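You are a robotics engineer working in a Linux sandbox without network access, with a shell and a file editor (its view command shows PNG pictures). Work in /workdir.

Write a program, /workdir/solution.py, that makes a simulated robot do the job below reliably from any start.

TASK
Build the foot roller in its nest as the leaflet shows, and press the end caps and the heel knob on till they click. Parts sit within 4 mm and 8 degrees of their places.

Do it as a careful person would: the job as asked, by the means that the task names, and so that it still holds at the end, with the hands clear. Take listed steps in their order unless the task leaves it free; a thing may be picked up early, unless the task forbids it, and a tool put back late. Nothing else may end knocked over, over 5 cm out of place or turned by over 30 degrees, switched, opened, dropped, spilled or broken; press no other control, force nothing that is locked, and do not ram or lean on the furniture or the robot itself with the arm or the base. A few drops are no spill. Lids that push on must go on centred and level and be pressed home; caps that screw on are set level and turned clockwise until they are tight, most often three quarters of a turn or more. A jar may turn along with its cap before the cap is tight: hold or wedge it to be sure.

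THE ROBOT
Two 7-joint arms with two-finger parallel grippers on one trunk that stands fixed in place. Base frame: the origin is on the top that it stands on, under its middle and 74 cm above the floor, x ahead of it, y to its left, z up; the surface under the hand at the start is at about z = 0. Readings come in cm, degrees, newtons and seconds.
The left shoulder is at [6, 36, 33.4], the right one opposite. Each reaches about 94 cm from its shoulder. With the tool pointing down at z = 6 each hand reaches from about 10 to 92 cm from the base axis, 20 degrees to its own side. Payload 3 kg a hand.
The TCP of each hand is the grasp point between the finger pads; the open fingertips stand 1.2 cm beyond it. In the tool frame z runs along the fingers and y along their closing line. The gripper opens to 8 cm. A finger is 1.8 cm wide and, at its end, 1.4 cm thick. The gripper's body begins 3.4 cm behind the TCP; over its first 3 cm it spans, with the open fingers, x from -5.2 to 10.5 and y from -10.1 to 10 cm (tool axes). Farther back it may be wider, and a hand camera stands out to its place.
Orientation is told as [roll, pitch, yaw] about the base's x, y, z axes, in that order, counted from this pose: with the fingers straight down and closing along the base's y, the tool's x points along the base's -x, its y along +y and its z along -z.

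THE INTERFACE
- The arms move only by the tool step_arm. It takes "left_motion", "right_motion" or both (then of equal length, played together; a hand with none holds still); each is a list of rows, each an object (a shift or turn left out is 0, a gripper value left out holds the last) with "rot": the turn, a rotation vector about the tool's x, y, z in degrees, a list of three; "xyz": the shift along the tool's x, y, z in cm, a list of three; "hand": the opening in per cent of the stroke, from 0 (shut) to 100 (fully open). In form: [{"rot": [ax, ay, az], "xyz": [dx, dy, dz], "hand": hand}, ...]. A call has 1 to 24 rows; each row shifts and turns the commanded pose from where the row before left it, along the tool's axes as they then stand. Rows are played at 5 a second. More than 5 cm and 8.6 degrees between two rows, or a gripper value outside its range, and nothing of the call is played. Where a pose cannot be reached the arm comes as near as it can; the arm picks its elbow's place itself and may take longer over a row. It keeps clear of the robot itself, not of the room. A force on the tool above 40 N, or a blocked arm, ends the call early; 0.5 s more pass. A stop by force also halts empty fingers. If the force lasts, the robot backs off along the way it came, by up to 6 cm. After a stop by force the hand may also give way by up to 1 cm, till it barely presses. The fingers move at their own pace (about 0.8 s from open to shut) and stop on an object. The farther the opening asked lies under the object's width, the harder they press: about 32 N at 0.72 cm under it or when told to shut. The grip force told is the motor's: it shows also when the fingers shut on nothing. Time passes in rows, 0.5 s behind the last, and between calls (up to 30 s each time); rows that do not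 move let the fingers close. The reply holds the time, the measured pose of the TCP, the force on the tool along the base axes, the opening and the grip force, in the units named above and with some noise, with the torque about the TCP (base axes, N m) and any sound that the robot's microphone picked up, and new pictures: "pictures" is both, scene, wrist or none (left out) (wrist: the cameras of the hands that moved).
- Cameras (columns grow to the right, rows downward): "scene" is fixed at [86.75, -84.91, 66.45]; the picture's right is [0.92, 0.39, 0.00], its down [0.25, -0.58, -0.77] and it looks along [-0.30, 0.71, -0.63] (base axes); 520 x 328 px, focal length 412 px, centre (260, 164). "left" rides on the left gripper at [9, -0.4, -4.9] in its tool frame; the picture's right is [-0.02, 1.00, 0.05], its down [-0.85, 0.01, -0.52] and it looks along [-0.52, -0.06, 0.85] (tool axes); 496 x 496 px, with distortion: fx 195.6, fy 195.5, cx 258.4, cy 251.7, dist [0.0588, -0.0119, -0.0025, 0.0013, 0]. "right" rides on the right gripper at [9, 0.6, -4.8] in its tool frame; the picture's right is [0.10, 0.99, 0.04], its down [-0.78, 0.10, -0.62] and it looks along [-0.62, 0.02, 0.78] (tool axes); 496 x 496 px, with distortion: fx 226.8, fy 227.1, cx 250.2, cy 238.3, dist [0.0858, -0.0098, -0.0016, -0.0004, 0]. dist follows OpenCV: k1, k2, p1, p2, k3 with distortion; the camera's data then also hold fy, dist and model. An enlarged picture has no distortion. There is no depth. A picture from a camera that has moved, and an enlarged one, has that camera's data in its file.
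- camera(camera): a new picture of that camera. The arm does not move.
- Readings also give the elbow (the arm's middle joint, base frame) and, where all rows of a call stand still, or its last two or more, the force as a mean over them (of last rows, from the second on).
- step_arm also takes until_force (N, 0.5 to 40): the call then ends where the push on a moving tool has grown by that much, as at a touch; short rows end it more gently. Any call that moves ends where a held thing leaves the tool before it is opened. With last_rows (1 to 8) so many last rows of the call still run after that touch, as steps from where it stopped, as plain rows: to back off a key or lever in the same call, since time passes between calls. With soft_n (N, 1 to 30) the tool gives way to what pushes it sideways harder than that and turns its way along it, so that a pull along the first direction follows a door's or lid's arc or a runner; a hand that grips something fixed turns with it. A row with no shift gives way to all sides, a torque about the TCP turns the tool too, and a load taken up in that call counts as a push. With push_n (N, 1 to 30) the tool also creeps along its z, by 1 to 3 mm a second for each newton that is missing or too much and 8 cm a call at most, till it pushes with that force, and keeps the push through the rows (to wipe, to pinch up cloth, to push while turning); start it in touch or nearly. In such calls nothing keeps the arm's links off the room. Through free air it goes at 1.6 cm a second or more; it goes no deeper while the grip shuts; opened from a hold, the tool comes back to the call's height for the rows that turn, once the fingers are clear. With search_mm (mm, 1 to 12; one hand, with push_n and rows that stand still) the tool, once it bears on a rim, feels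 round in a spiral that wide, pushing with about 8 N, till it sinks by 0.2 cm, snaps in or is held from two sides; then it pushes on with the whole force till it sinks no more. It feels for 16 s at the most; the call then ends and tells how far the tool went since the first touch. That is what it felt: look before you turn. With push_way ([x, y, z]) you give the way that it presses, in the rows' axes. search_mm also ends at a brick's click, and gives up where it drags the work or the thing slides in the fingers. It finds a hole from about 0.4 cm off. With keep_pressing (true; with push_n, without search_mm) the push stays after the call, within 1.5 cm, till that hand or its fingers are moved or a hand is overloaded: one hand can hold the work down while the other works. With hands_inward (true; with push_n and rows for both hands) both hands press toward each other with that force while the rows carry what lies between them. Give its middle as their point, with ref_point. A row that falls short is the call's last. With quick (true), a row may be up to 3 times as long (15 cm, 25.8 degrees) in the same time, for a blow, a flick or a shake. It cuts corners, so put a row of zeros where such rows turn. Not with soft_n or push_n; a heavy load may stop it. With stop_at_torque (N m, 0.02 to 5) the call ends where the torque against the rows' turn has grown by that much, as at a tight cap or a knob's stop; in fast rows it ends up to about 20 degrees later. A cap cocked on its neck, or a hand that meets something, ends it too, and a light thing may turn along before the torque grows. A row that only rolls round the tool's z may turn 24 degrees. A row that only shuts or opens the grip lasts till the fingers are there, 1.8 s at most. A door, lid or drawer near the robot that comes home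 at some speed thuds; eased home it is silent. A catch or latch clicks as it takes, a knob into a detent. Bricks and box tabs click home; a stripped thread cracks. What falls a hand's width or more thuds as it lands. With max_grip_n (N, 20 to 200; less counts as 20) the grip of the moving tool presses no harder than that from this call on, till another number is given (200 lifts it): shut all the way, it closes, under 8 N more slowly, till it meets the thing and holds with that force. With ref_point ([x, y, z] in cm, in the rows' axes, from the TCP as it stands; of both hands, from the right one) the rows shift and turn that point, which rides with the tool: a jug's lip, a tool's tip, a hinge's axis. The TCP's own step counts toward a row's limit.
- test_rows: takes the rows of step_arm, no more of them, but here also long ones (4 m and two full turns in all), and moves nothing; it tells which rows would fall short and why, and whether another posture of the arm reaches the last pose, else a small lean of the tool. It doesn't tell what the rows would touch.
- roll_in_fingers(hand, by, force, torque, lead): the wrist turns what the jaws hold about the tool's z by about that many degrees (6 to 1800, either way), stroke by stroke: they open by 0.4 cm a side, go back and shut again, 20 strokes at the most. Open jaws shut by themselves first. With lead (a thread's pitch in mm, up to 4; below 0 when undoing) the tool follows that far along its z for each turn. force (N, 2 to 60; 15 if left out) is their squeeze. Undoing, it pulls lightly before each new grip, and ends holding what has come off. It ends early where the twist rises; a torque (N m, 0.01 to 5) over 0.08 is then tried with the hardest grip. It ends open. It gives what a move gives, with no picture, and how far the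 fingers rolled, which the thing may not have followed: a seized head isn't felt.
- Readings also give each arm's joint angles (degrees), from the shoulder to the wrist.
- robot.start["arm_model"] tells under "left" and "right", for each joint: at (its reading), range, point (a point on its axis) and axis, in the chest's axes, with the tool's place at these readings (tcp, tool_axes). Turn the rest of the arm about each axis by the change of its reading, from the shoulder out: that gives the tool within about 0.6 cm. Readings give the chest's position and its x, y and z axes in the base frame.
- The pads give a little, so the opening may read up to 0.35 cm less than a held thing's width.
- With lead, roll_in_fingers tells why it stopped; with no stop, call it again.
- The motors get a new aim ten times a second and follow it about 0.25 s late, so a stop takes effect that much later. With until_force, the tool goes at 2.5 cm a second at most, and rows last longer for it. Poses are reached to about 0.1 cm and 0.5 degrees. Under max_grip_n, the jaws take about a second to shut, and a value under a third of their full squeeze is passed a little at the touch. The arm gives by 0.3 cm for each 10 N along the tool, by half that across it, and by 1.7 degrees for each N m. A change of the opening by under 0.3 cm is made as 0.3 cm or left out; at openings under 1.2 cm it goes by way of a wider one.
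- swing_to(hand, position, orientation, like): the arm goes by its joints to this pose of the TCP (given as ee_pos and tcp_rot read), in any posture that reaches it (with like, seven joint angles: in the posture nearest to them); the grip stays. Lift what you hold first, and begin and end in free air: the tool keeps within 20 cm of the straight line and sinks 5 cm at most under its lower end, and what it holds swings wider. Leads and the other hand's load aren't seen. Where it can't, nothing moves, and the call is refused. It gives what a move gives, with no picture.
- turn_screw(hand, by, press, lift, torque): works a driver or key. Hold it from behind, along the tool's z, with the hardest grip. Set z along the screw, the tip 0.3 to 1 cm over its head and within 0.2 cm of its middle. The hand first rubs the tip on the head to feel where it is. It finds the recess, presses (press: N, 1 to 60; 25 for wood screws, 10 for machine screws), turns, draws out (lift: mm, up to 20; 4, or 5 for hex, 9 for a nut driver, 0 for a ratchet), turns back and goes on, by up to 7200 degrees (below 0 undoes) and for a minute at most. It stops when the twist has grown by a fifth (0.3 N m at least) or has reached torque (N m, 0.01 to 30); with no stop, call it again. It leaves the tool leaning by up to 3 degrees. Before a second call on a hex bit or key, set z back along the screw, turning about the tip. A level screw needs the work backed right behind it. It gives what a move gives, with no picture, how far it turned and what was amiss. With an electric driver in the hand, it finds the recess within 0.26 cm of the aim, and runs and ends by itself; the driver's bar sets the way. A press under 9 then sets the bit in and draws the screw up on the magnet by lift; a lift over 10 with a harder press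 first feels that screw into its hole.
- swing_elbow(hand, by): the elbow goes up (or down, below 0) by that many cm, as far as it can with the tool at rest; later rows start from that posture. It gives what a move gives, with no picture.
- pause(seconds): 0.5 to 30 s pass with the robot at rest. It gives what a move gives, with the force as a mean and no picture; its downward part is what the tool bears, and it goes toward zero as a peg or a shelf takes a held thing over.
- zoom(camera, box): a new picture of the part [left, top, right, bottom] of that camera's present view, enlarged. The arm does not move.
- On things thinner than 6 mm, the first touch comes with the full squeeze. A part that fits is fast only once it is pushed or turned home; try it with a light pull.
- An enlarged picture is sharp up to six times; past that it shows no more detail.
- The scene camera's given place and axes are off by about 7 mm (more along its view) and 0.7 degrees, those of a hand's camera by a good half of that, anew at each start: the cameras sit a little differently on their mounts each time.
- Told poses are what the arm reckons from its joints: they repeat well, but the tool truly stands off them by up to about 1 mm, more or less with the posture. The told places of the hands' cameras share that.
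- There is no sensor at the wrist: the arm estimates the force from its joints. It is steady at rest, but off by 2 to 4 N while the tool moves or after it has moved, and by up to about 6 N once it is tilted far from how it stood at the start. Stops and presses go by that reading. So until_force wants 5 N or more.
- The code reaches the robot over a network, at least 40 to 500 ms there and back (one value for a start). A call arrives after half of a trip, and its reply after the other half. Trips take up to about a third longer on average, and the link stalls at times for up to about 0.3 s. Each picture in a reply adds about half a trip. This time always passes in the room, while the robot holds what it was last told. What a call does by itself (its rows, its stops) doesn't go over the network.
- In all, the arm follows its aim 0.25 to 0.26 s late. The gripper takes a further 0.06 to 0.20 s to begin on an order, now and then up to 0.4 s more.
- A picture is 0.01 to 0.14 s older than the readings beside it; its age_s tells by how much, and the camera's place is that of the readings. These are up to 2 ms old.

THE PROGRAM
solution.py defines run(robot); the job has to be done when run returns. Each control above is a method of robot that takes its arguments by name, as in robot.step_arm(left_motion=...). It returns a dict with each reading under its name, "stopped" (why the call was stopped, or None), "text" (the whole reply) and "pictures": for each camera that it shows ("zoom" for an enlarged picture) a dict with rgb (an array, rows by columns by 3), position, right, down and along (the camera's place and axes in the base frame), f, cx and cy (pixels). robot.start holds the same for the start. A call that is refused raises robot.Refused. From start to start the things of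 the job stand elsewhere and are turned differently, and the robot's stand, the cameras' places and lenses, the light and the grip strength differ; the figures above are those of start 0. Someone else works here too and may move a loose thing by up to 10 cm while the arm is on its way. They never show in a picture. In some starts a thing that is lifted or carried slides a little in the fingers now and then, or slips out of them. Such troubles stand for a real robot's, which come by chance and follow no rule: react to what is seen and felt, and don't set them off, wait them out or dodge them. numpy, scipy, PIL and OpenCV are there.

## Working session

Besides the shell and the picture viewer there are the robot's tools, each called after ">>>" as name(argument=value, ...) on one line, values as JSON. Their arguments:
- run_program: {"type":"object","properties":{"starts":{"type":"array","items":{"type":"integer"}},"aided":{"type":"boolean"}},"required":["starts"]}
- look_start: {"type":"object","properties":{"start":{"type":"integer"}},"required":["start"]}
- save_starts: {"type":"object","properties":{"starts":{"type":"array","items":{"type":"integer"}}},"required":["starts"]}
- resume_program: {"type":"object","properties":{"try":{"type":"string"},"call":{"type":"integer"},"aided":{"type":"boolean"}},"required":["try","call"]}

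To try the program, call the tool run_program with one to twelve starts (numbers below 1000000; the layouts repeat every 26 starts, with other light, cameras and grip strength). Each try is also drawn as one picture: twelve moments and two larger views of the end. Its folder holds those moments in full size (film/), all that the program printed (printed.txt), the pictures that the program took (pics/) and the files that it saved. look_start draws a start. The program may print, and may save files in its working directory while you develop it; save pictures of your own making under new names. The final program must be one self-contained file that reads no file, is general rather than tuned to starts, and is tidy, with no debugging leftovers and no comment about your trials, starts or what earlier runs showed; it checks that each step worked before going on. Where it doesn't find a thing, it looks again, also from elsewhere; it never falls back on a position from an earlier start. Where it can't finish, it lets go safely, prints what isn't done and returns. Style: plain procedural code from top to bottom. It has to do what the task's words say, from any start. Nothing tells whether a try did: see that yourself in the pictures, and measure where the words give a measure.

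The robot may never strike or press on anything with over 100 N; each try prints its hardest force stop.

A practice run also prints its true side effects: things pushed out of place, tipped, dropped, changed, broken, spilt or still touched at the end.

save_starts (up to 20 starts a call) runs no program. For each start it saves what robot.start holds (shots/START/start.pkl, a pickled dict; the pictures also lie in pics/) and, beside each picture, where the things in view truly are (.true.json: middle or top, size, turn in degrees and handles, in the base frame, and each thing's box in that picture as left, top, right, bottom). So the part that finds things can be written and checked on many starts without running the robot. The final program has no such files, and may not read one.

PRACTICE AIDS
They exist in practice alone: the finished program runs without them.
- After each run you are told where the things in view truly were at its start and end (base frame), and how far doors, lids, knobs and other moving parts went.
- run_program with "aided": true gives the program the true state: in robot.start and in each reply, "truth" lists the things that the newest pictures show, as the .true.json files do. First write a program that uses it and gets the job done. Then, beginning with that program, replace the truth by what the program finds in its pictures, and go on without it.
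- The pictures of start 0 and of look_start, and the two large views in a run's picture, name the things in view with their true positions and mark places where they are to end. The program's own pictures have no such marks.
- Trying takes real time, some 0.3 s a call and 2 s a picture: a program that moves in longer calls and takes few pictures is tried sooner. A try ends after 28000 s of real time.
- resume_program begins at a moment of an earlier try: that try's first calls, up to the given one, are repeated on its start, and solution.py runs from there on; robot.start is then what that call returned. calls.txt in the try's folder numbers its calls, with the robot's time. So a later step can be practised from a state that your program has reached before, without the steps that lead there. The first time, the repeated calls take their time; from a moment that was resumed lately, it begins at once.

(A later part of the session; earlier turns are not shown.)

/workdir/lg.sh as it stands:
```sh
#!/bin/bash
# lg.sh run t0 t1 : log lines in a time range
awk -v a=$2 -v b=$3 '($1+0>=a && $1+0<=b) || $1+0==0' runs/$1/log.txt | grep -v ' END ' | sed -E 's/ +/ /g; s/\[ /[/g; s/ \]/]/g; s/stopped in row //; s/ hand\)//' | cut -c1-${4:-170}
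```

View /workdir/v/a.png

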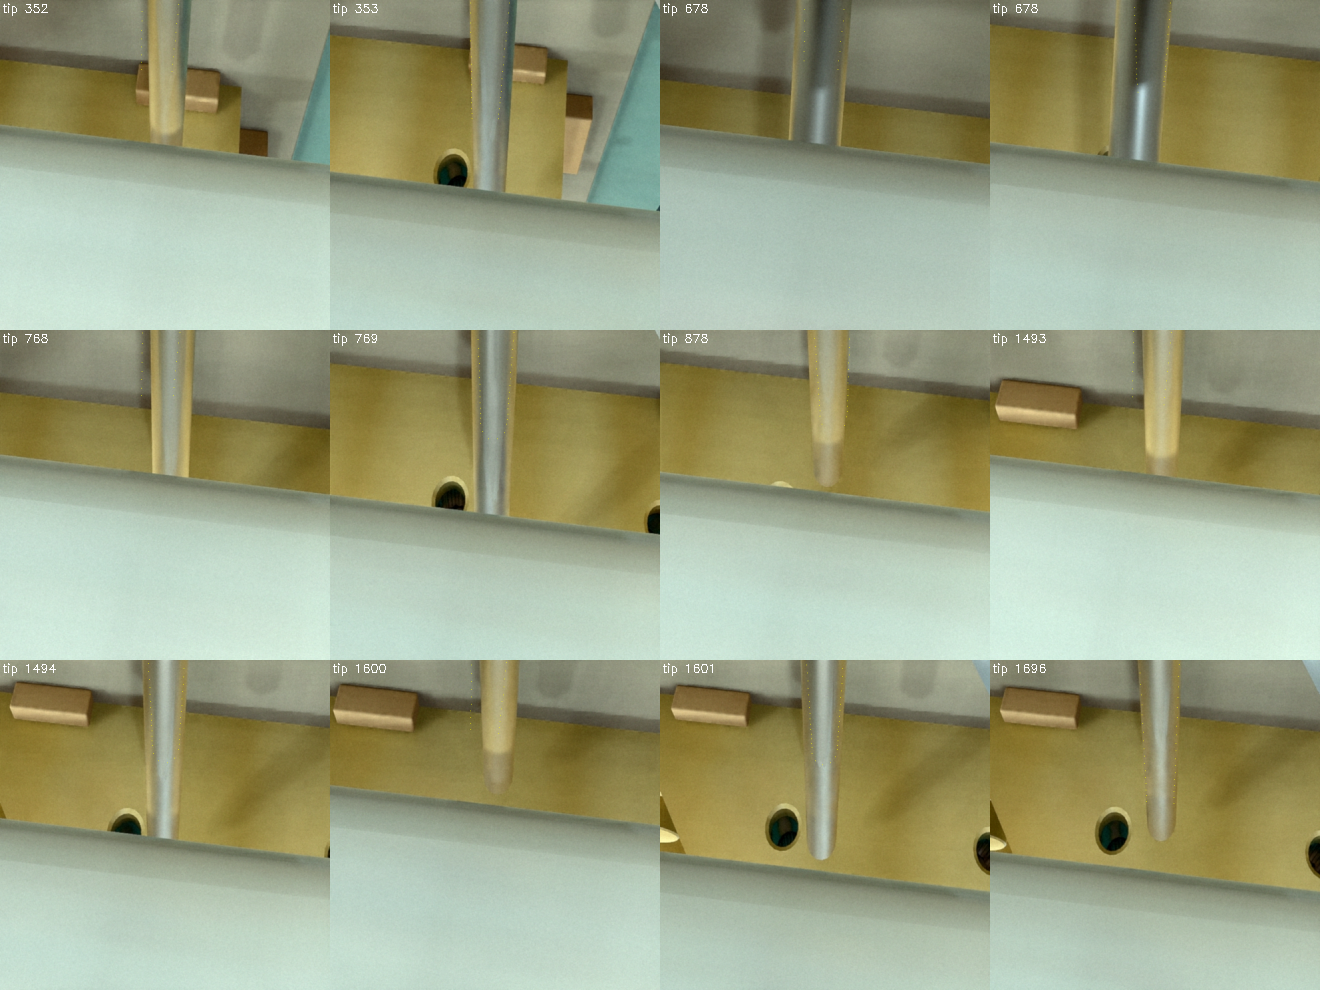

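```bash
cd /workdir && for r in runs/01[5-9]* runs/02*; do grep -H "inspect axle\|watch axle" $r/log.txt | sed -E 's/ +/ /g; s/runs.//; s/.log.txt//; s/\[ /[/g' | cut -c1-170; done; echo; grep -h "inspect" runs/022_start1/log.txt | sed -E 's/ +/ /g; s/\[ /[/g' | cut -c1-150; grep -h "inspect" runs/024_start0/log.txt | sed -E 's/ +/ /g; s/\[ /[/g' | cut -c1-150
```

```text
015_start4: 243.9 inspect axle 0.88 [0.09 -0.01 -0. ] [-0.98 -0.02 0.17] guess err [0.09 0.15 -0.01 2.85 90. ] fit err [0.18 0.04 -0.02 2.19 90. ]
015_start4: 245.6 inspect axle 0.54 [0.05 -0.02 0.08] [-0.98 -0.01 0.17] guess err [0.05 0.09 -0.08 0.15 90. ] fit err [0.1 -0. -0.01 -0.32 90. ]
015_start4: 425.9 inspect axle 0.73 [0.04 -0.01 0.11] [-0.99 0. 0.16] guess err [0.06 -0.06 -0.09 -0.06 90. ] fit err [0.07 -0.03 -0.13 0.22 90. ]
015_start4: 427.6 inspect axle 0.35 [-0.1 -0.01 0.24] [-0.98 0. 0.17] guess err [0.11 -0.02 -0.21 -0.16 90. ] fit err [-0. 0.02 -0.03 0.24 90. ]
015_start4: 623.8 inspect axle 0.53 [0.04 0. 0.12] [-0.99 0. 0.14] guess err [0.01 -0.04 -0.1 -1.08 90. ] fit err [0.01 -0.01 -0.24 -0.92 90. ]
015_start4: 625.5 inspect axle 0.47 [-0.08 0.03 0.18] [-0.99 0.01 0.16] guess err [0.02 -0.11 -0.1 -0.18 90. ] fit err [-0.07 -0.01 -0.02 0.26 90. ]
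016_start1: 236.0 inspect axle 0.48 [0. 0. 0.] [0. 0. 0.] guess err [0.02 0.04 -0.1 0.2 90. ] 1.94
016_start1: 242.7 inspect axle 0.62 [-0.08 0.01 0.13] [-0.1 -0.1 -0.8] guess err [-0.11 -0.04 -0.59 23.08 94. ] 1.94
016_start1: 244.2 inspect axle 0.58 [-0.12 -0.01 0.15] [-0.1 0.1 -0.5] guess err [-0.08 -0.01 -0.59 23.08 94. ] 1.94
016_start1: 281.8 inspect axle 0.63 [0.05 0.01 0.11] [0.5 0.2 2.3] guess err [-0.21 -0.01 -0.94 35.2 97. ] 1.94
016_start1: 310.5 inspect axle 0.85 [0. 0. 0.] [0. 0. 0.] guess err [0.05 0.08 -0.14 -0.07 90. ] 1.94
016_start1: 317.5 inspect axle 0.75 [0.12 0.02 -0.05] [0.1 -0.2 0.3] guess err [0.01 0.02 -0.14 -1.78 90. ] 1.94
016_start1: 319.1 inspect axle 0.65 [0.04 -0. 0.03] [-0. -0.1 -0.2] guess err [0.04 -0.01 -0.13 -1.88 90. ] 1.94
016_start4: 236.2 inspect axle 0.1 [0. 0. 0.] [0. 0. 0.] guess err [-0.04 -0.06 -0.03 -0.57 90. ] 2.07
016_start4: 243.3 inspect axle 0.81 [0.12 0.01 -0.03] [0.1 0.1 0.8] guess err [-0.04 -0.06 -0.04 0.88 90. ] 2.07
016_start4: 245.0 inspect axle 0.8 [0.1 0.01 0.03] [0. -0.1 0.2] guess err [-0.03 -0.04 -0.1 0.45 90. ] 2.07
016_start4: 419.8 inspect axle 0.93 [0. 0. 0.] [0. 0. 0.] guess err [0.01 0.13 -0.04 0.34 90. ] 2.07
016_start4: 426.8 inspect axle 0.82 [0.1 0.01 0.03] [-0. -0.1 -0.1] guess err [0.03 0.14 -0.07 1.96 90. ] 2.07
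016_start4: 428.5 inspect axle 0.74 [-0.14 0.02 0.18] [-0.1 0. -0.3] guess err [-0.03 0.03 -0.02 1.34 90. ] 2.07
016_start4: 602.5 inspect axle 0.75 [0. 0. 0.] [0. 0. 0.] guess err [-0.01 0.11 -0.02 0.18 90. ] 2.07
016_start4: 612.9 inspect axle 0.91 [0.18 -0.02 -0.1 ] [0.1 -0. 0.3] guess err [-0.04 0.07 -0.01 3.78 91. ] 2.07
016_start4: 614.5 inspect axle 0.73 [-0.06 -0.01 0.09] [-0. -0. -0.1] guess err [0.04 0.05 -0.06 0.32 90. ] 2.07
020_start4: 336.4 inspect axle 1 0.58 [0. 0. 0.] [-0. 0. 0.] guess err [-0.01 -0.01 0.02 -0.2 90. ] bias [0.01 0.01 0.24] 2.07
020_start4: 349.2 inspect axle 1 0.89 [0.17 -0. -0.25] [0. 0.1 1.7] guess err [-0.05 0.03 -0.06 1.3 90. ] bias [0.01 0.01 0.24] 2.07
020_start4: 362.2 inspect axle 2 0.77 [0.08 -0.02 0.15] [-0. 0. -1.6] guess err [0.14 -0.01 0.01 -7.71 88. ] bias [0.01 0.01 0.24] 2.07
020_start4: 608.2 inspect axle 1 0.5 [0. 0. 0.] [0. 0. 0.] guess err [-0.04 0.04 -0.01 0. 90. ] bias [0.09 -0. -0.01] 2.07
020_start4: 621.1 inspect axle 1 0.89 [0.03 0. -0.01] [-0. 0.1 -0. ] guess err [0.02 -0.02 -0.04 -0.1 90. ] bias [0.09 -0. -0.01] 2.07
020_start4: 636.3 inspect axle 2 0.78 [0.04 0.01 0.03] [0. 0.1 0.1] guess err [-0.01 -0.02 -0.08 0. 90. ] bias [0.09 -0. -0.01] 2.07
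020_start4: 938.6 inspect axle 1 0.73 [0. 0. 0.] [-0. 0. 0.] guess err [0. 0.1 -0.01 -0.4 90. ] bias [0.06 0. -0. ] 2.07
020_start4: 951.3 inspect axle 1 0.89 [0.08 0.02 0.02] [0. -0. 0.3] guess err [0.03 0.09 -0. 1.9 90. ] bias [0.06 0. -0. ] 2.07
020_start4: 967.0 inspect axle 2 0.62 [0. -0.03 -0. ] [-0. -0.2 -0.2] guess err [0.15 0.14 0.05 -0.13 90. ] bias [0.06 0. -0. ] 2.07
022_start0: 362.1 inspect axle 1 0.99 [0.11 -0. -0.08] [0. -0.2 -1.5] guess err [-0.02 0.07 0.07 0.9 90. ] 1.94
022_start0: 369.0 inspect axle 1 0.9 [0.08 0.01 0.02] [0. -0.1 -0.9] guess err [0.1 0.02 -0.06 0.9 90. ] 1.94
022_start1: 372.2 inspect axle 1 0.69 [0.01 0.02 0.04] [-0. 0.2 -0. ] guess err [-0.01 -0.05 0.01 2.1 90. ] 1.94
022_start1: 385.1 inspect axle 2 0.4 [0.05 -0.01 -0.07] [0. -0. 0.2] guess err [0.01 -0.03 0.09 2.12 90. ] 1.94
022_start1: 641.9 inspect axle 1 0.86 [0.17 0.04 0.02] [0. 0.4 1.1] guess err [-0.03 -0.1 -0.17 6. 91. ] 1.9
022_start1: 655.0 inspect axle 2 0.57 [-0.14 -0. 0.1 ] [0. 0.2 1.7] guess err [0.17 -0.04 -0.19 6.9 91. ] 1.9
022_start1: 923.8 inspect axle 1 0.8 [-0. 0.01 0.12] [-0. 0.4 -0.4] guess err [0.08 0.03 -0.48 15.4 93. ] 1.94
022_start1: 937.4 inspect axle 2 0.49 [-0.06 -0. 0. ] [0. 0.2 1. ] guess err [0.1 -0.03 -0.32 14.4 92. ] 1.94
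022_start2: 337.6 inspect axle 1 0.91 [0.13 0.01 -0.01] [0. 0.1 -1.6] guess err [-0. -0.02 -0.07 0.9 90. ] 1.88
022_start2: 347.2 inspect axle 2 0.86 [-0.09 -0.02 0.07] [0. 0.1 0.4] guess err [0.1 0.07 -0.03 1. 90. ] 1.88
022_start3: 355.2 inspect axle 1 0.97 [0.16 -0. -0.02] [0. -0.1 -1.4] guess err [-0.1 0.07 -0.03 1.6 90. ] 2.0
022_start3: 368.8 inspect axle 2 0.77 [-0.12 -0.03 0.03] [-0. 0. -0.2] guess err [0.11 0.12 -0.07 1.7 90. ] 2.0
022_start3: 626.4 inspect axle 1 0.93 [0.15 -0.01 -0.05] [0. 0. -1.1] guess err [-0. 0.02 -0.06 0.6 90. ] 2.0
022_start3: 639.6 inspect axle 2 0.81 [-0.17 0. 0.04] [0. 0.1 0.2] guess err [0.2 0.09 -0.12 1.1 90. ] 2.0
022_start3: 919.0 inspect axle 1 0.89 [0.04 -0.02 0.1 ] [0. -0.6 -0.1] guess err [0.14 0.15 -0.35 4.09 91. ] 2.0
022_start3: 931.7 inspect axle 2 0.62 [-0.19 0.01 0.03] [0. -0.3 1.4] guess err [0.27 0.06 -0.24 4. 91. ] 2.0
024_start0: 372.5 inspect axle 0.93 [0.08 0.04 0.02] [0. 0. -2.1] guess err [-0.05 -0.01 -0.07 0.6 90. ] 1.94
024_start0: 649.3 inspect axle 0.88 [0.03 0.07 0.07] [-0. 0. -0.2] guess err [0.03 -0.12 -0.04 -2.21 90. ] 1.96
024_start0: 906.4 inspect axle 0.96 [0.09 0. -0.03] [0. 0. -1.1] guess err [0.05 -0. 0.04 0.5 90. ] 1.94
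024_start0: 965.3 inspect axle 0.82 [0.27 -0.09 -0.29] [-0.1 -0. -4.8] guess err None 1.96
024_start0:1016.9 inspect axle 0.93 [0.09 -0.03 0.09] [0.1 -0. 2.3] guess err [0.11 0.05 -0.5 14.7 92. ] 1.96
024_start9: 350.4 inspect axle 0.88 [0.13 -0.02 0.02] [0. 0. -1.5] guess err [-0.08 0.14 -0.05 -0.4 90. ] 2.04
024_start9: 676.0 inspect axle 0.81 [0.32 0.01 -0.18] [0.1 0. -2.5] guess err None 2.07
024_start9: 730.5 inspect axle 0.8 [0.07 0.02 -0.13] [-0.2 -0. -2. ] guess err None 2.07
024_start9: 766.4 inspect axle 0.87 [0.13 0.01 0.03] [0. -0. -2.2] guess err [0.03 -0.04 0.36 -4.3 86. ] 2.04
024_start9: 827.5 inspect axle 0.67 [0.02 -0.02 -0.33] [0. -0. 0.] guess err None 2.07
024_start9: 876.7 inspect axle 0.78 [0.03 0.01 0.09] [0. 0. 0.9] guess err [0.15 0.04 -0.42 2.6 92. ] 2.04
024_start9:1491.7 inspect axle 0.89 [0.12 -0.01 -0.03] [0.1 0. -2.4] guess err [-0.05 0.06 0.01 -1. 90. ] 2.04
024_start9:1550.5 inspect axle 0.61 [-0.03 -0.03 -0.43] [0. -0. 0.1] guess err None 2.07
024_start9:1599.0 inspect axle 0.83 [-0.06 -0. 0.13] [0. -0. -0.3] guess err [0.17 0.15 -0.59 15.7 93. ] 2.04
024_start9:1656.2 inspect axle 0.68 [0.04 0.02 -0.28] [-0.3 -0. -2.2] guess err None 2.07
024_start9:1694.4 inspect axle 0.79 [0.11 0.01 0.07] [0.1 -0. 3.2] guess err [0.1 0.01 -0.53 5.7 92. ] 2.07

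 186.1 inspect brown 1 0.92 [-0.08 0.02 0.01] [-0.1 0. 2.9] guess err [0.08 0.02 -0.01 0.8 90. ] 3.23
 226.0 inspect teal 1 0.87 [-0.15 0.03 -0.02] [-0. -0. 3.5] guess err [0.02 -0.01 0.13 1. 90. ] 3.23
 265.8 inspect teal 1 0.86 [-0.07 0.02 -0.07] [0.1 0. 3.5] guess err [-0.04 -0.01 0.11 4.2 89. ] 3.23
 304.0 inspect brown 1 0.91 [0.02 0. -0.01] [-0. 0. 2.6] guess err [-0.06 0.06 0.12 -1.81 90. ] 3.2
 372.2 inspect axle 1 0.69 [0.01 0.02 0.04] [-0. 0.2 -0. ] guess err [-0.01 -0.05 0.01 2.1 90. ] 1.94
 385.1 inspect axle 2 0.4 [0.05 -0.01 -0.07] [0. -0. 0.2] guess err [0.01 -0.03 0.09 2.12 90. ] 1.94
 457.2 inspect teal 1 0.6 [-0.17 0.02 -0.06] [0.1 -0. 4. ] guess err [0.04 -0.03 0.11 -0.7 90. ] 3.23
 495.6 inspect brown 1 0.91 [-0.07 0.04 -0.02] [-0. 0. 2.5] guess err [0.06 -0.03 0.05 2.3 90. ] 3.23
 535.4 inspect brown 1 0.84 [0.01 0.04 -0.05] [0. 0. 2.3] guess err [-0.03 -0.05 0.04 -3.4 90. ] 3.2
 575.2 inspect teal 1 0.64 [-0.1 -0.03 -0.1 ] [0.1 0. 3.1] guess err [0. 0.01 0.1 0.1 90. ] 3.2
 641.9 inspect axle 1 0.86 [0.17 0.04 0.02] [0. 0.4 1.1] guess err [-0.03 -0.1 -0.17 6. 91. ] 1.9
 655.0 inspect axle 2 0.57 [-0.14 -0. 0.1 ] [0. 0.2 1.7] guess err [0.17 -0.04 -0.19 6.9 91. ] 1.9
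 725.6 inspect brown 1 0.8 [-0.03 0.01 -0.02] [0.1 0. 2.5] guess err [-0.01 -0.02 -0.01 0.21 90. ] 3.2
 766.2 inspect teal 1 0.34 [-0.02 0.01 -0.15] [0.2 -0.1 3.3] guess err [-0.09 -0.01 0.21 -3.7 90. ] 3.2
 805.3 inspect teal 1 0.63 [0.01 0.01 -0.08] [0.2 -0. 4.3] guess err [-0.15 -0.02 0.1 3.9 90. ] 3.23
 844.5 inspect brown 1 0.78 [0.02 0.02 -0.05] [0.1 -0. 2.2] guess err [-0.02 -0.02 0.07 -1.19 90. ] 3.23
 923.8 inspect axle 1 0.8 [-0. 0.01 0.12] [-0. 0.4 -0.4] guess err [0.08 0.03 -0.48 15.4 93. ] 1.94
 937.4 inspect axle 2 0.49 [-0.06 -0. 0. ] [0. 0.2 1. ] guess err [0.1 -0.03 -0.32 14.4 92. ] 1.94
1060.0 inspect cap 1 0.82 [0.12 0. -0.08] [0. -0. -1.1] guess err None 1.94
1197.1 inspect cap 1 0.81 [0.12 -0.01 -0.07] [0. -0. -1.1] guess err None 1.94
1337.0 inspect cap 1 0.79 [0.16 -0.03 -0.1 ] [0. -0. -1.5] guess err [-0. -0.04 0.07 1.2 90. ] 1.94
1434.1 inspect knob 1 0.95 [-0.16 0.01 0.07] [0.6 0.3 -0.3] guess err None 3.33
1445.5 inspect knob 2 0.94 [-0.07 -0.01 0.03] [-1.6 -0.7 0.8] guess err None 3.33
1501.9 inspect knob 1 0.94 [-0.06 -0.03 0.01] [2.7 0.5 -1.3] guess err None 3.33
1551.8 inspect knob 1 0.95 [-0.03 -0.01 0.02] [-1.2 0.6 0.5] guess err None 3.3
1563.1 inspect knob 2 0.91 [0.07 0. 0.03] [-2.8 0.7 1. ] guess err None 3.3
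 182.8 inspect brown 0.92 [-0.12 -0.03 -0.01] [-0. -0. 3.] guess err [-0.05 0.02 -0.01 -0.51 90. ] 3.26
 222.2 inspect teal 0.83 [-0.17 -0.01 -0.02] [0. 0. 4.1] guess err [0.01 0.05 0. 2.79 90. ] 3.26
 261.6 inspect teal 0.84 [-0.12 -0.01 0.01] [0.1 -0. 3.5] guess err [-0.08 0.08 0.08 0.5 90. ] 3.26
 311.4 inspect brown 0.82 [-0.12 -0.02 0. ] [0. -0. 2.9] guess err [-0.05 0.02 0.01 -1. 90. ] 3.21
 372.5 inspect axle 0.93 [0.08 0.04 0.02] [0. 0. -2.1] guess err [-0.05 -0.01 -0.07 0.6 90. ] 1.94
 436.0 inspect teal 0.83 [-0.16 0.01 -0.04] [0.1 -0. 4.7] guess err [-0.04 -0.03 0.12 16.79 89. ] 3.25
 475.7 inspect brown 0.84 [-0.13 0.02 -0.06] [0.1 0. 2.7] guess err [0.04 -0.03 0.06 0.8 90. ] 3.23
 528.0 inspect brown 0.79 [-0.08 -0. 0.02] [0.1 -0. 2.8] guess err [-0.06 -0. 0.04 1.4 90. ] 3.26
 578.7 inspect teal 0.83 [-0.16 0.03 -0.04] [0. 0. 1.8] guess err [-0.13 -0.06 0.15 1.4 90. ] 3.26
 649.3 inspect axle 0.88 [0.03 0.07 0.07] [-0. 0. -0.2] guess err [0.03 -0.12 -0.04 -2.21 90. ] 1.96
 711.0 inspect brown 0.84 [0.03 -0.02 0. ] [0.2 -0. 3. ] guess err [-0.13 0.05 0.04 -6.21 90. ] 3.25
 750.4 inspect teal 0.5 [-0.18 -0.01 -0.06] [0.2 -0. 4. ] guess err [-0.01 0.01 0.1 0.8 90. ] 3.26
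 790.0 inspect teal 0.67 [-0.12 -0.01 -0.07] [0.2 0. 4. ] guess err [-0.13 0.05 0.1 5.6 90. ] 3.23
 841.4 inspect brown 0.83 [-0.11 -0.04 0.02] [0.2 0. 2.9] guess err [0.03 0.11 -0.01 5.49 90. ] 3.25
 906.4 inspect axle 0.96 [0.09 0. -0.03] [0. 0. -1.1] guess err [0.05 -0. 0.04 0.5 90. ] 1.94
 965.3 inspect axle 0.82 [0.27 -0.09 -0.29] [-0.1 -0. -4.8] guess err None 1.96
1016.9 inspect axle 0.93 [0.09 -0.03 0.09] [0.1 -0. 2.3] guess err [0.11 0.05 -0.5 14.7 92. ] 1.96
1078.7 inspect cap 0.9 [0.11 -0.03 -0.09] [0. -0. -0.8] guess err [0.12 0.05 0.01 1.9 90. ] 1.97
1123.5 inspect cap 0.94 [0.16 -0. -0.15] [0. 0. -1.] guess err [0.07 -0.04 0.05 1.6 90. ] 1.97
1129.2 inspect cap 0.97 [0.05 -0.01 -0.02] [0. 0. -0.1] guess err [0.19 -0.06 -0.08 -0.9 90. ] 1.97
1155.5 inspect cap 0.94 [0.22 -0.01 -0.1 ] [0. -0. -1.2] guess err [0.05 0. -0.03 -2.1 90. ] 1.97
1266.4 inspect cap 0.91 [0.14 0.02 -0.08] [0. -0. -0.9] guess err None 1.96
1376.1 inspect cap 0.92 [0.16 -0. -0.12] [0. -0. -1.] guess err None 1.96
1480.5 inspect knob 0.96 [0.05 0.02 -0.02] [0.1 1.5 0.7] guess err None 3.33grep: runs/017_start4/log.txt: No such file or directory
```

```bash
cd /workdir && rm -f v/a.png; python3 sh.py 024_start0 330 4 tip; cat sh.py; cat lib.py
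```

```text
# python3 sh.py run size cols t1 t2-t3 tag...
exec(open('lib.py').read())
D=load(sys.argv[1]);ims=[]
for v in D['shots']:
    for a in sys.argv[4:]:
        r=a.split('-')
        if a==v['tag'] or (a[0].isdigit() and float(r[0])-.6<=v['t']<=float(r[-1])+.6):
            use(v);ims.append(small(v,[v['fit']] if 'fit' in v else PARTS,int(sys.argv[2])));break
save('v/a.png',tile(ims,int(sys.argv[3])))
import glob,pickle,time,sys
for f in sorted(glob.glob('/workdir/src/[0-9]_*.py')): exec(compile(open(f).read(),f,'exec'))
np.set_printoptions(precision=2,suppress=True,linewidth=200)
def save(f,im): cv2.imwrite(f,np.ascontiguousarray(im[...,::-1]))
def tile(ims,cols):
    H=max(i.shape[0] for i in ims);W=max(i.shape[1] for i in ims)
    o=np.zeros((H*((len(ims)+cols-1)//cols),W*cols,3),np.uint8)
    for k,i in enumerate(ims): o[k//cols*H:k//cols*H+i.shape[0],k%cols*W:k%cols*W+i.shape[1]]=i if i.ndim==3 else i[...,None]
    return o
def load(run):
    D=pickle.load(open(f'/workdir/runs/{run}/shots.pkl','rb'))
    for s in D['shots']: s['rgb']=cv2.imdecode(s['rgb'],1)
    for k in ('WORK','EYE','ARM'): globals()[k].clear(); globals()[k].update(D[k])
    PARTS.clear()
    return D
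def load14(n):
    D=load(f'014_start{n}');W,E=pickle.loads(pickle.load(open('/workdir/dev/cal14.pkl','rb'))[n]);WORK.update(W);EYE.update(E)
    D['shots']=[corrected(s,EYE[s['camera']]['error']) if s['camera'] in EYE else s for s in D['shots']]
    return D
N14=(78,79,80,81,83,84,85,86,87,88)
def draw(v,parts,size=None,crop=None):
    im=v['rgb'].copy();k=1;o=np.zeros(2)
    if crop is not None:
        c=project(v,crop[0]);h=crop[1]*v['f']/((crop[0]-v['place'])@v['axes'][:,2]);k=size/(2*h);o=c-h
        im=cv2.warpAffine(im,np.array([[k,0,-k*o[0]],[0,k,-k*o[1]]]),(size,size),flags=cv2.INTER_CUBIC)
    for p in parts:
        for pts,_ in outline(v,p):
            for u in (project(v,pts)-o)*k: cv2.circle(im,tuple(np.round(u).astype(int)),0 if crop is None else 1,(255,255,0),-1)
    return im
def show(p): return '%s %s h%.0f d%.0f s%.2f'%(p['kind'],to_work(p['centre']),heading_of(p['axis']),90-angle(p['axis'],-Z),p.get('score',0))
def terr(p,T):
    c=p['centre']+(p['axis']*7.88*WORK['scale'] if p['kind']=='axle' else 0)
    t=min(T,key=lambda t:norm(c-t['centre']))
    if norm(c-t['centre'])>1.5: return None
    return np.r_[(c-t['centre'])@WORK['axes'],(np.degrees(np.arctan2(p['axis'][1],p['axis'][0]))-t['yaw'])%180-90]
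def log(*a): pass
def keep(v,*a,**k): return v
def use(v):
    WORK.update(v['WORK']);PARTS[:]=[dict(p) for p in v['PARTS']];HELD.clear();HELD.update(v['HELD'])
    if v.get('board') is not None: EYE[v['camera']]['board']=v['board']
    return v
def label(im,t): cv2.putText(im,t,(2,12),0,.4,(255,255,255));return im
def small(v,parts,size=248): return label(cv2.resize(draw(v,parts),(size,size),interpolation=cv2.INTER_AREA),'%s %.0f'%(v['tag'],v.get('t',0)))
def mid(p): return p['centre']+(p['axis']*7.88*WORK['scale'] if p['kind']=='axle' else 0)
_l14=load14
def load14(n):
    D=_l14(n);note_board_colour([v for v in D['shots'] if v['tag'] in('frame','start')]);return D
```

View /workdir/v/a.png

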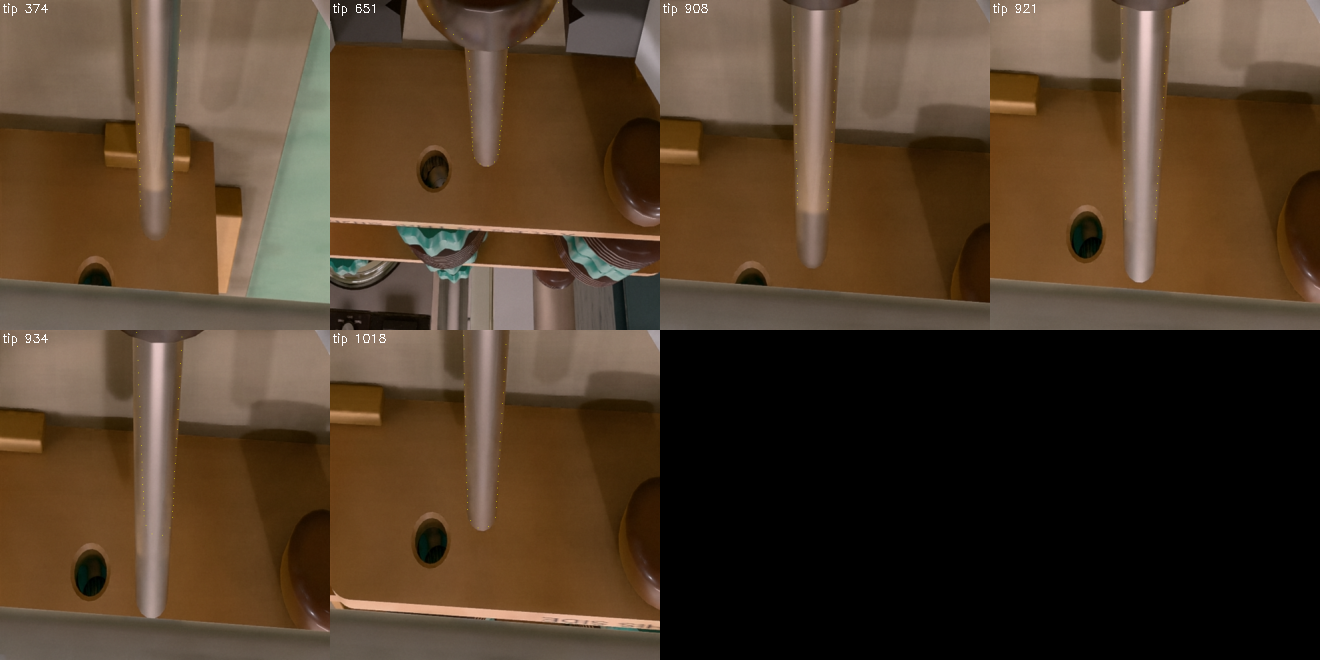

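```bash
cd /workdir && for r in runs/01[56]* runs/02[0-3]*; do grep -H "pushed" $r/log.txt | sed -E 's/ +/ /g; s/runs.//; s/.log.txt//; s/\[ /[/g' | cut -c1-100; done | head -50; ./lg.sh 024_start0 1030 1400 150 | grep -v "touch\|press [0-9]\|refit\|  grip"
```

```text
015_start4: 259.8 pushed 0 0 [6.08 8.2 3.05] [-3.93 7.29 -2.3 ]
015_start4: 441.7 pushed 0 0 [0. 8.22 3.08] [-0.3 1.6 -1.4]
015_start4: 639.6 pushed 0 0 [-6.02 8.26 2.93] [-2.92 6.07 2.2 ]
016_start1: 247.9 pushed 0 0 [6.04 23.79 2.9 ] [0.22 1.1 -1.7 ]
016_start1: 251.9 pushed 0 -0.2 [5.96 23.78 2.75] [-0.98 0.72 -2.8 ]
016_start1: 256.0 pushed 0 0.2 [6.02 23.79 3.13] [0.11 0.4 -3.5 ]
016_start1: 259.9 pushed 0.2 0 [6.2 23.82 3.06] [-0.57 1.41 -2.1 ]
016_start1: 264.2 pushed -0.2 0 [5.79 23.77 2.93] [-1.69 0.44 -1.8 ]
016_start1: 268.2 pushed 0 -0.4 [5.94 23.77 2.52] [-0.75 2.42 -1.3 ]
016_start1: 272.3 pushed 0 0.4 [6.07 23.79 3.39] [-2.31 -0.55 -1.2 ]
016_start1: 332.3 pushed 0 0 [5.99 8.13 2.93] [0.98 3.78 -2.2 ]
016_start4: 259.1 pushed 0 0 [6.01 8.12 3.14] [-1.43 2.43 -3.3 ]
016_start4: 442.6 pushed 0 0 [0.06 8.23 2.97] [0.1 3.36 -0.3 ]
016_start4: 628.7 pushed 0 0 [-5.94 8.23 3. ] [-1.69 2.01 -3.2 ]
020_start4: 387.3 pushed 0 0 [5.97 8.39 3.02] [-0.71 2.45 -0.4 ]
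020_start4: 661.4 pushed 0 0 [-0.03 8.21 2.99] [-1.7 6.36 -3.1 ]
020_start4: 991.6 pushed 0 0 [-6.08 8.34 2.96] [-5.2 8.51 -1.4 ]
022_start0: 389.0 pushed 0 0 [5.97 8.29 2.91] [-2.57 4.09 0.2 ]
022_start1: 408.5 pushed 0 0 [6.02 8.1 2.82] [0.62 1.09 -0.2 ]
022_start1: 677.5 pushed 0 0 [-0.07 8.16 2.78] [-0.37 1.21 -2. ]
022_start1: 950.6 pushed 0 0 [-6. 23.87 2.94] [-0.73 -1.38 0.7 ]
022_start1: 954.5 pushed 0 -0.22 [-5.96 23.9 2.71] [0.81 0.48 -2.1 ]
022_start1: 967.9 pushed 0 0.22 [-6.05 8.2 2.89] [-0.95 2.12 0. ]
022_start2: 368.7 pushed 0 0 [6.03 8.17 2.95] [-1.21 1.72 -3.1 ]
022_start3: 391.9 pushed 0 0 [6.01 8.16 2.93] [-2.48 5.65 -0.7 ]
022_start3: 663.2 pushed 0 0 [0.02 8.12 3.04] [-1.19 3.04 -2.1 ]
022_start3: 955.3 pushed 0 0 [-5.93 8.15 2.92] [-3.2 6.37 1.3 ]
1031.8 pushed 0 0 [-6.1 8.37 2.92] [-1.37 1.14 0.1]
1032.8 let go axle [-6.1 8.37 2.92] h-90 d-0 s0.93
1045.2 review left []
1054.7 survey left ('knob', 'cap') (-4, 39) [('knob', 1), ('cap', 3)]
1054.7 fetch cap [6.24 35.37 1.08] h-91 d-0 s0.94 ('left', [16, 36, 0, 108, 0, 36, -72], [0.0, 0.0, -1.0], 3.44) [2. 15. 1.19] 1.08
1061.0 close left cap [6.28 35.41 1.1] h-90 d-0 s0.98 err [-0.02 0.17 -0.04 0.15 90.]
1067.4 grip 1.97 2.04 32.8 [-0.6 0.9 2.2]
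1078.7 inspect cap 0.9 [0.11 -0.03 -0.09] [0. -0. -0.8] guess err [0.12 0.05 0.01 1.9 90.] 1.97
1085.5 let go cap [2.06 14.95 1.17] h90 d0 s0.90
1087.1 fetch cap [2.06 14.95 1.17] h90 d0 s0.90 ('right', [31, 41, 0, 99, 0, 41, -61], [0.0, 0.0, -1.0], 3.44) None 0.13
1109.7 close right cap [2.05 15.2 1.1] h91 d-0 s0.98 err [0.09 -0.01 -0.04 1.43 90.]
1116.5 grip 1.97 2.04 32.6 [-1.1 0.1 -0.3]
1123.5 inspect cap 0.94 [0.16 -0. -0.15] [0. 0. -1.] guess err [0.07 -0.04 0.05 1.6 90.] 1.97
1129.2 inspect cap 0.97 [0.05 -0.01 -0.02] [0. 0. -0.1] guess err [0.19 -0.06 -0.08 -0.9 90.] 1.97
1137.3 let go cap [1.96 14.97 1.27] h90 d-0 s0.97
1139.2 fetch cap [1.96 14.97 1.27] h90 d-0 s0.97 ('right', [31, 40, 0, 99, 0, 41, -61], [0.0, 0.0, -1.0], 3.44) None 0.14
1141.8 close right cap [1.98 15.19 1.1] h91 d-0 s0.98 err [0.03 -0.02 -0.03 1.49 90.]
1148.5 grip 1.97 2.04 32.3 [-1.1 0.3 0.8]
1155.5 inspect cap 0.94 [0.22 -0.01 -0.1] [0. -0. -1.2] guess err [0.05 0. -0.03 -2.1 90.] 1.97
1160.7 back 0 0 90 [33. 51. 0. 78. -0. 51. -55.]
1178.6 slipped on [0.08 -0.36 0.07] [-4.37 -2.06 2.1]
1188.0 !! None snap
1194.3 let go cap [6.09 -8.56 2.96] h90 d0 s0.94
1214.7 review right []
1229.4 survey left ('knob', 'cap') (-4, 39) [('knob', 1), ('cap', 2)]
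1229.4 fetch cap [0.19 35.34 1.09] h91 d0 s0.95 ('right', [44, 60, 0, 62, 0, 57, -48], [0.0, 0.0, -1.0], 3.44) None 0.14
1249.1 close right cap [0.35 35.28 1.11] h91 d-0 s0.98 err None
1255.5 grip 1.96 2.04 32.0 [-0.8 -0.7 -0.4]
1266.4 inspect cap 0.91 [0.14 0.02 -0.08] [0. -0. -0.9] guess err None 1.96
1271.2 back 0 0 90 [36. 42. 0. 93. -0. 44. -52.]
1287.3 slipped on [-0.04 -0.31 0.01] [-2.02 -0.54 2.9]
1295.9 !! None snap
1302.2 let go cap [-0.01 -8.5 2.93] h90 d0 s0.91
1311.5 posture left [-43. -28. 0. 150. 0. 58. -45.] [-24. -30. -18. 150. -11. 59. -36.] [0.16 -0.07 0.25] 12.05
1322.0 review right []
1337.4 survey left ('knob', 'cap') (-4, 39) [('knob', 1), ('cap', 1)]
1337.4 fetch cap [-5.55 35.38 1.09] h91 d-0 s0.97 ('right', [47, 51, 0, 79, 0, 50, -45], [0.0, 0.0, -1.0], 3.44) None 0.15
1356.7 close right cap [-5.48 35.28 1.11] h91 d-0 s0.98 err None
1363.0 grip 1.96 2.04 32.0 [-2.3 -0.3 0.1]
1376.1 inspect cap 0.92 [0.16 -0. -0.12] [0. -0. -1.] guess err None 1.96
1380.6 back 0 0 90 [39. 36. 0. 105. 0. 39. -49.]
1398.3 slipped on [-0.01 -0.34 0.09] [-3.66 -1.89 2.9]
```

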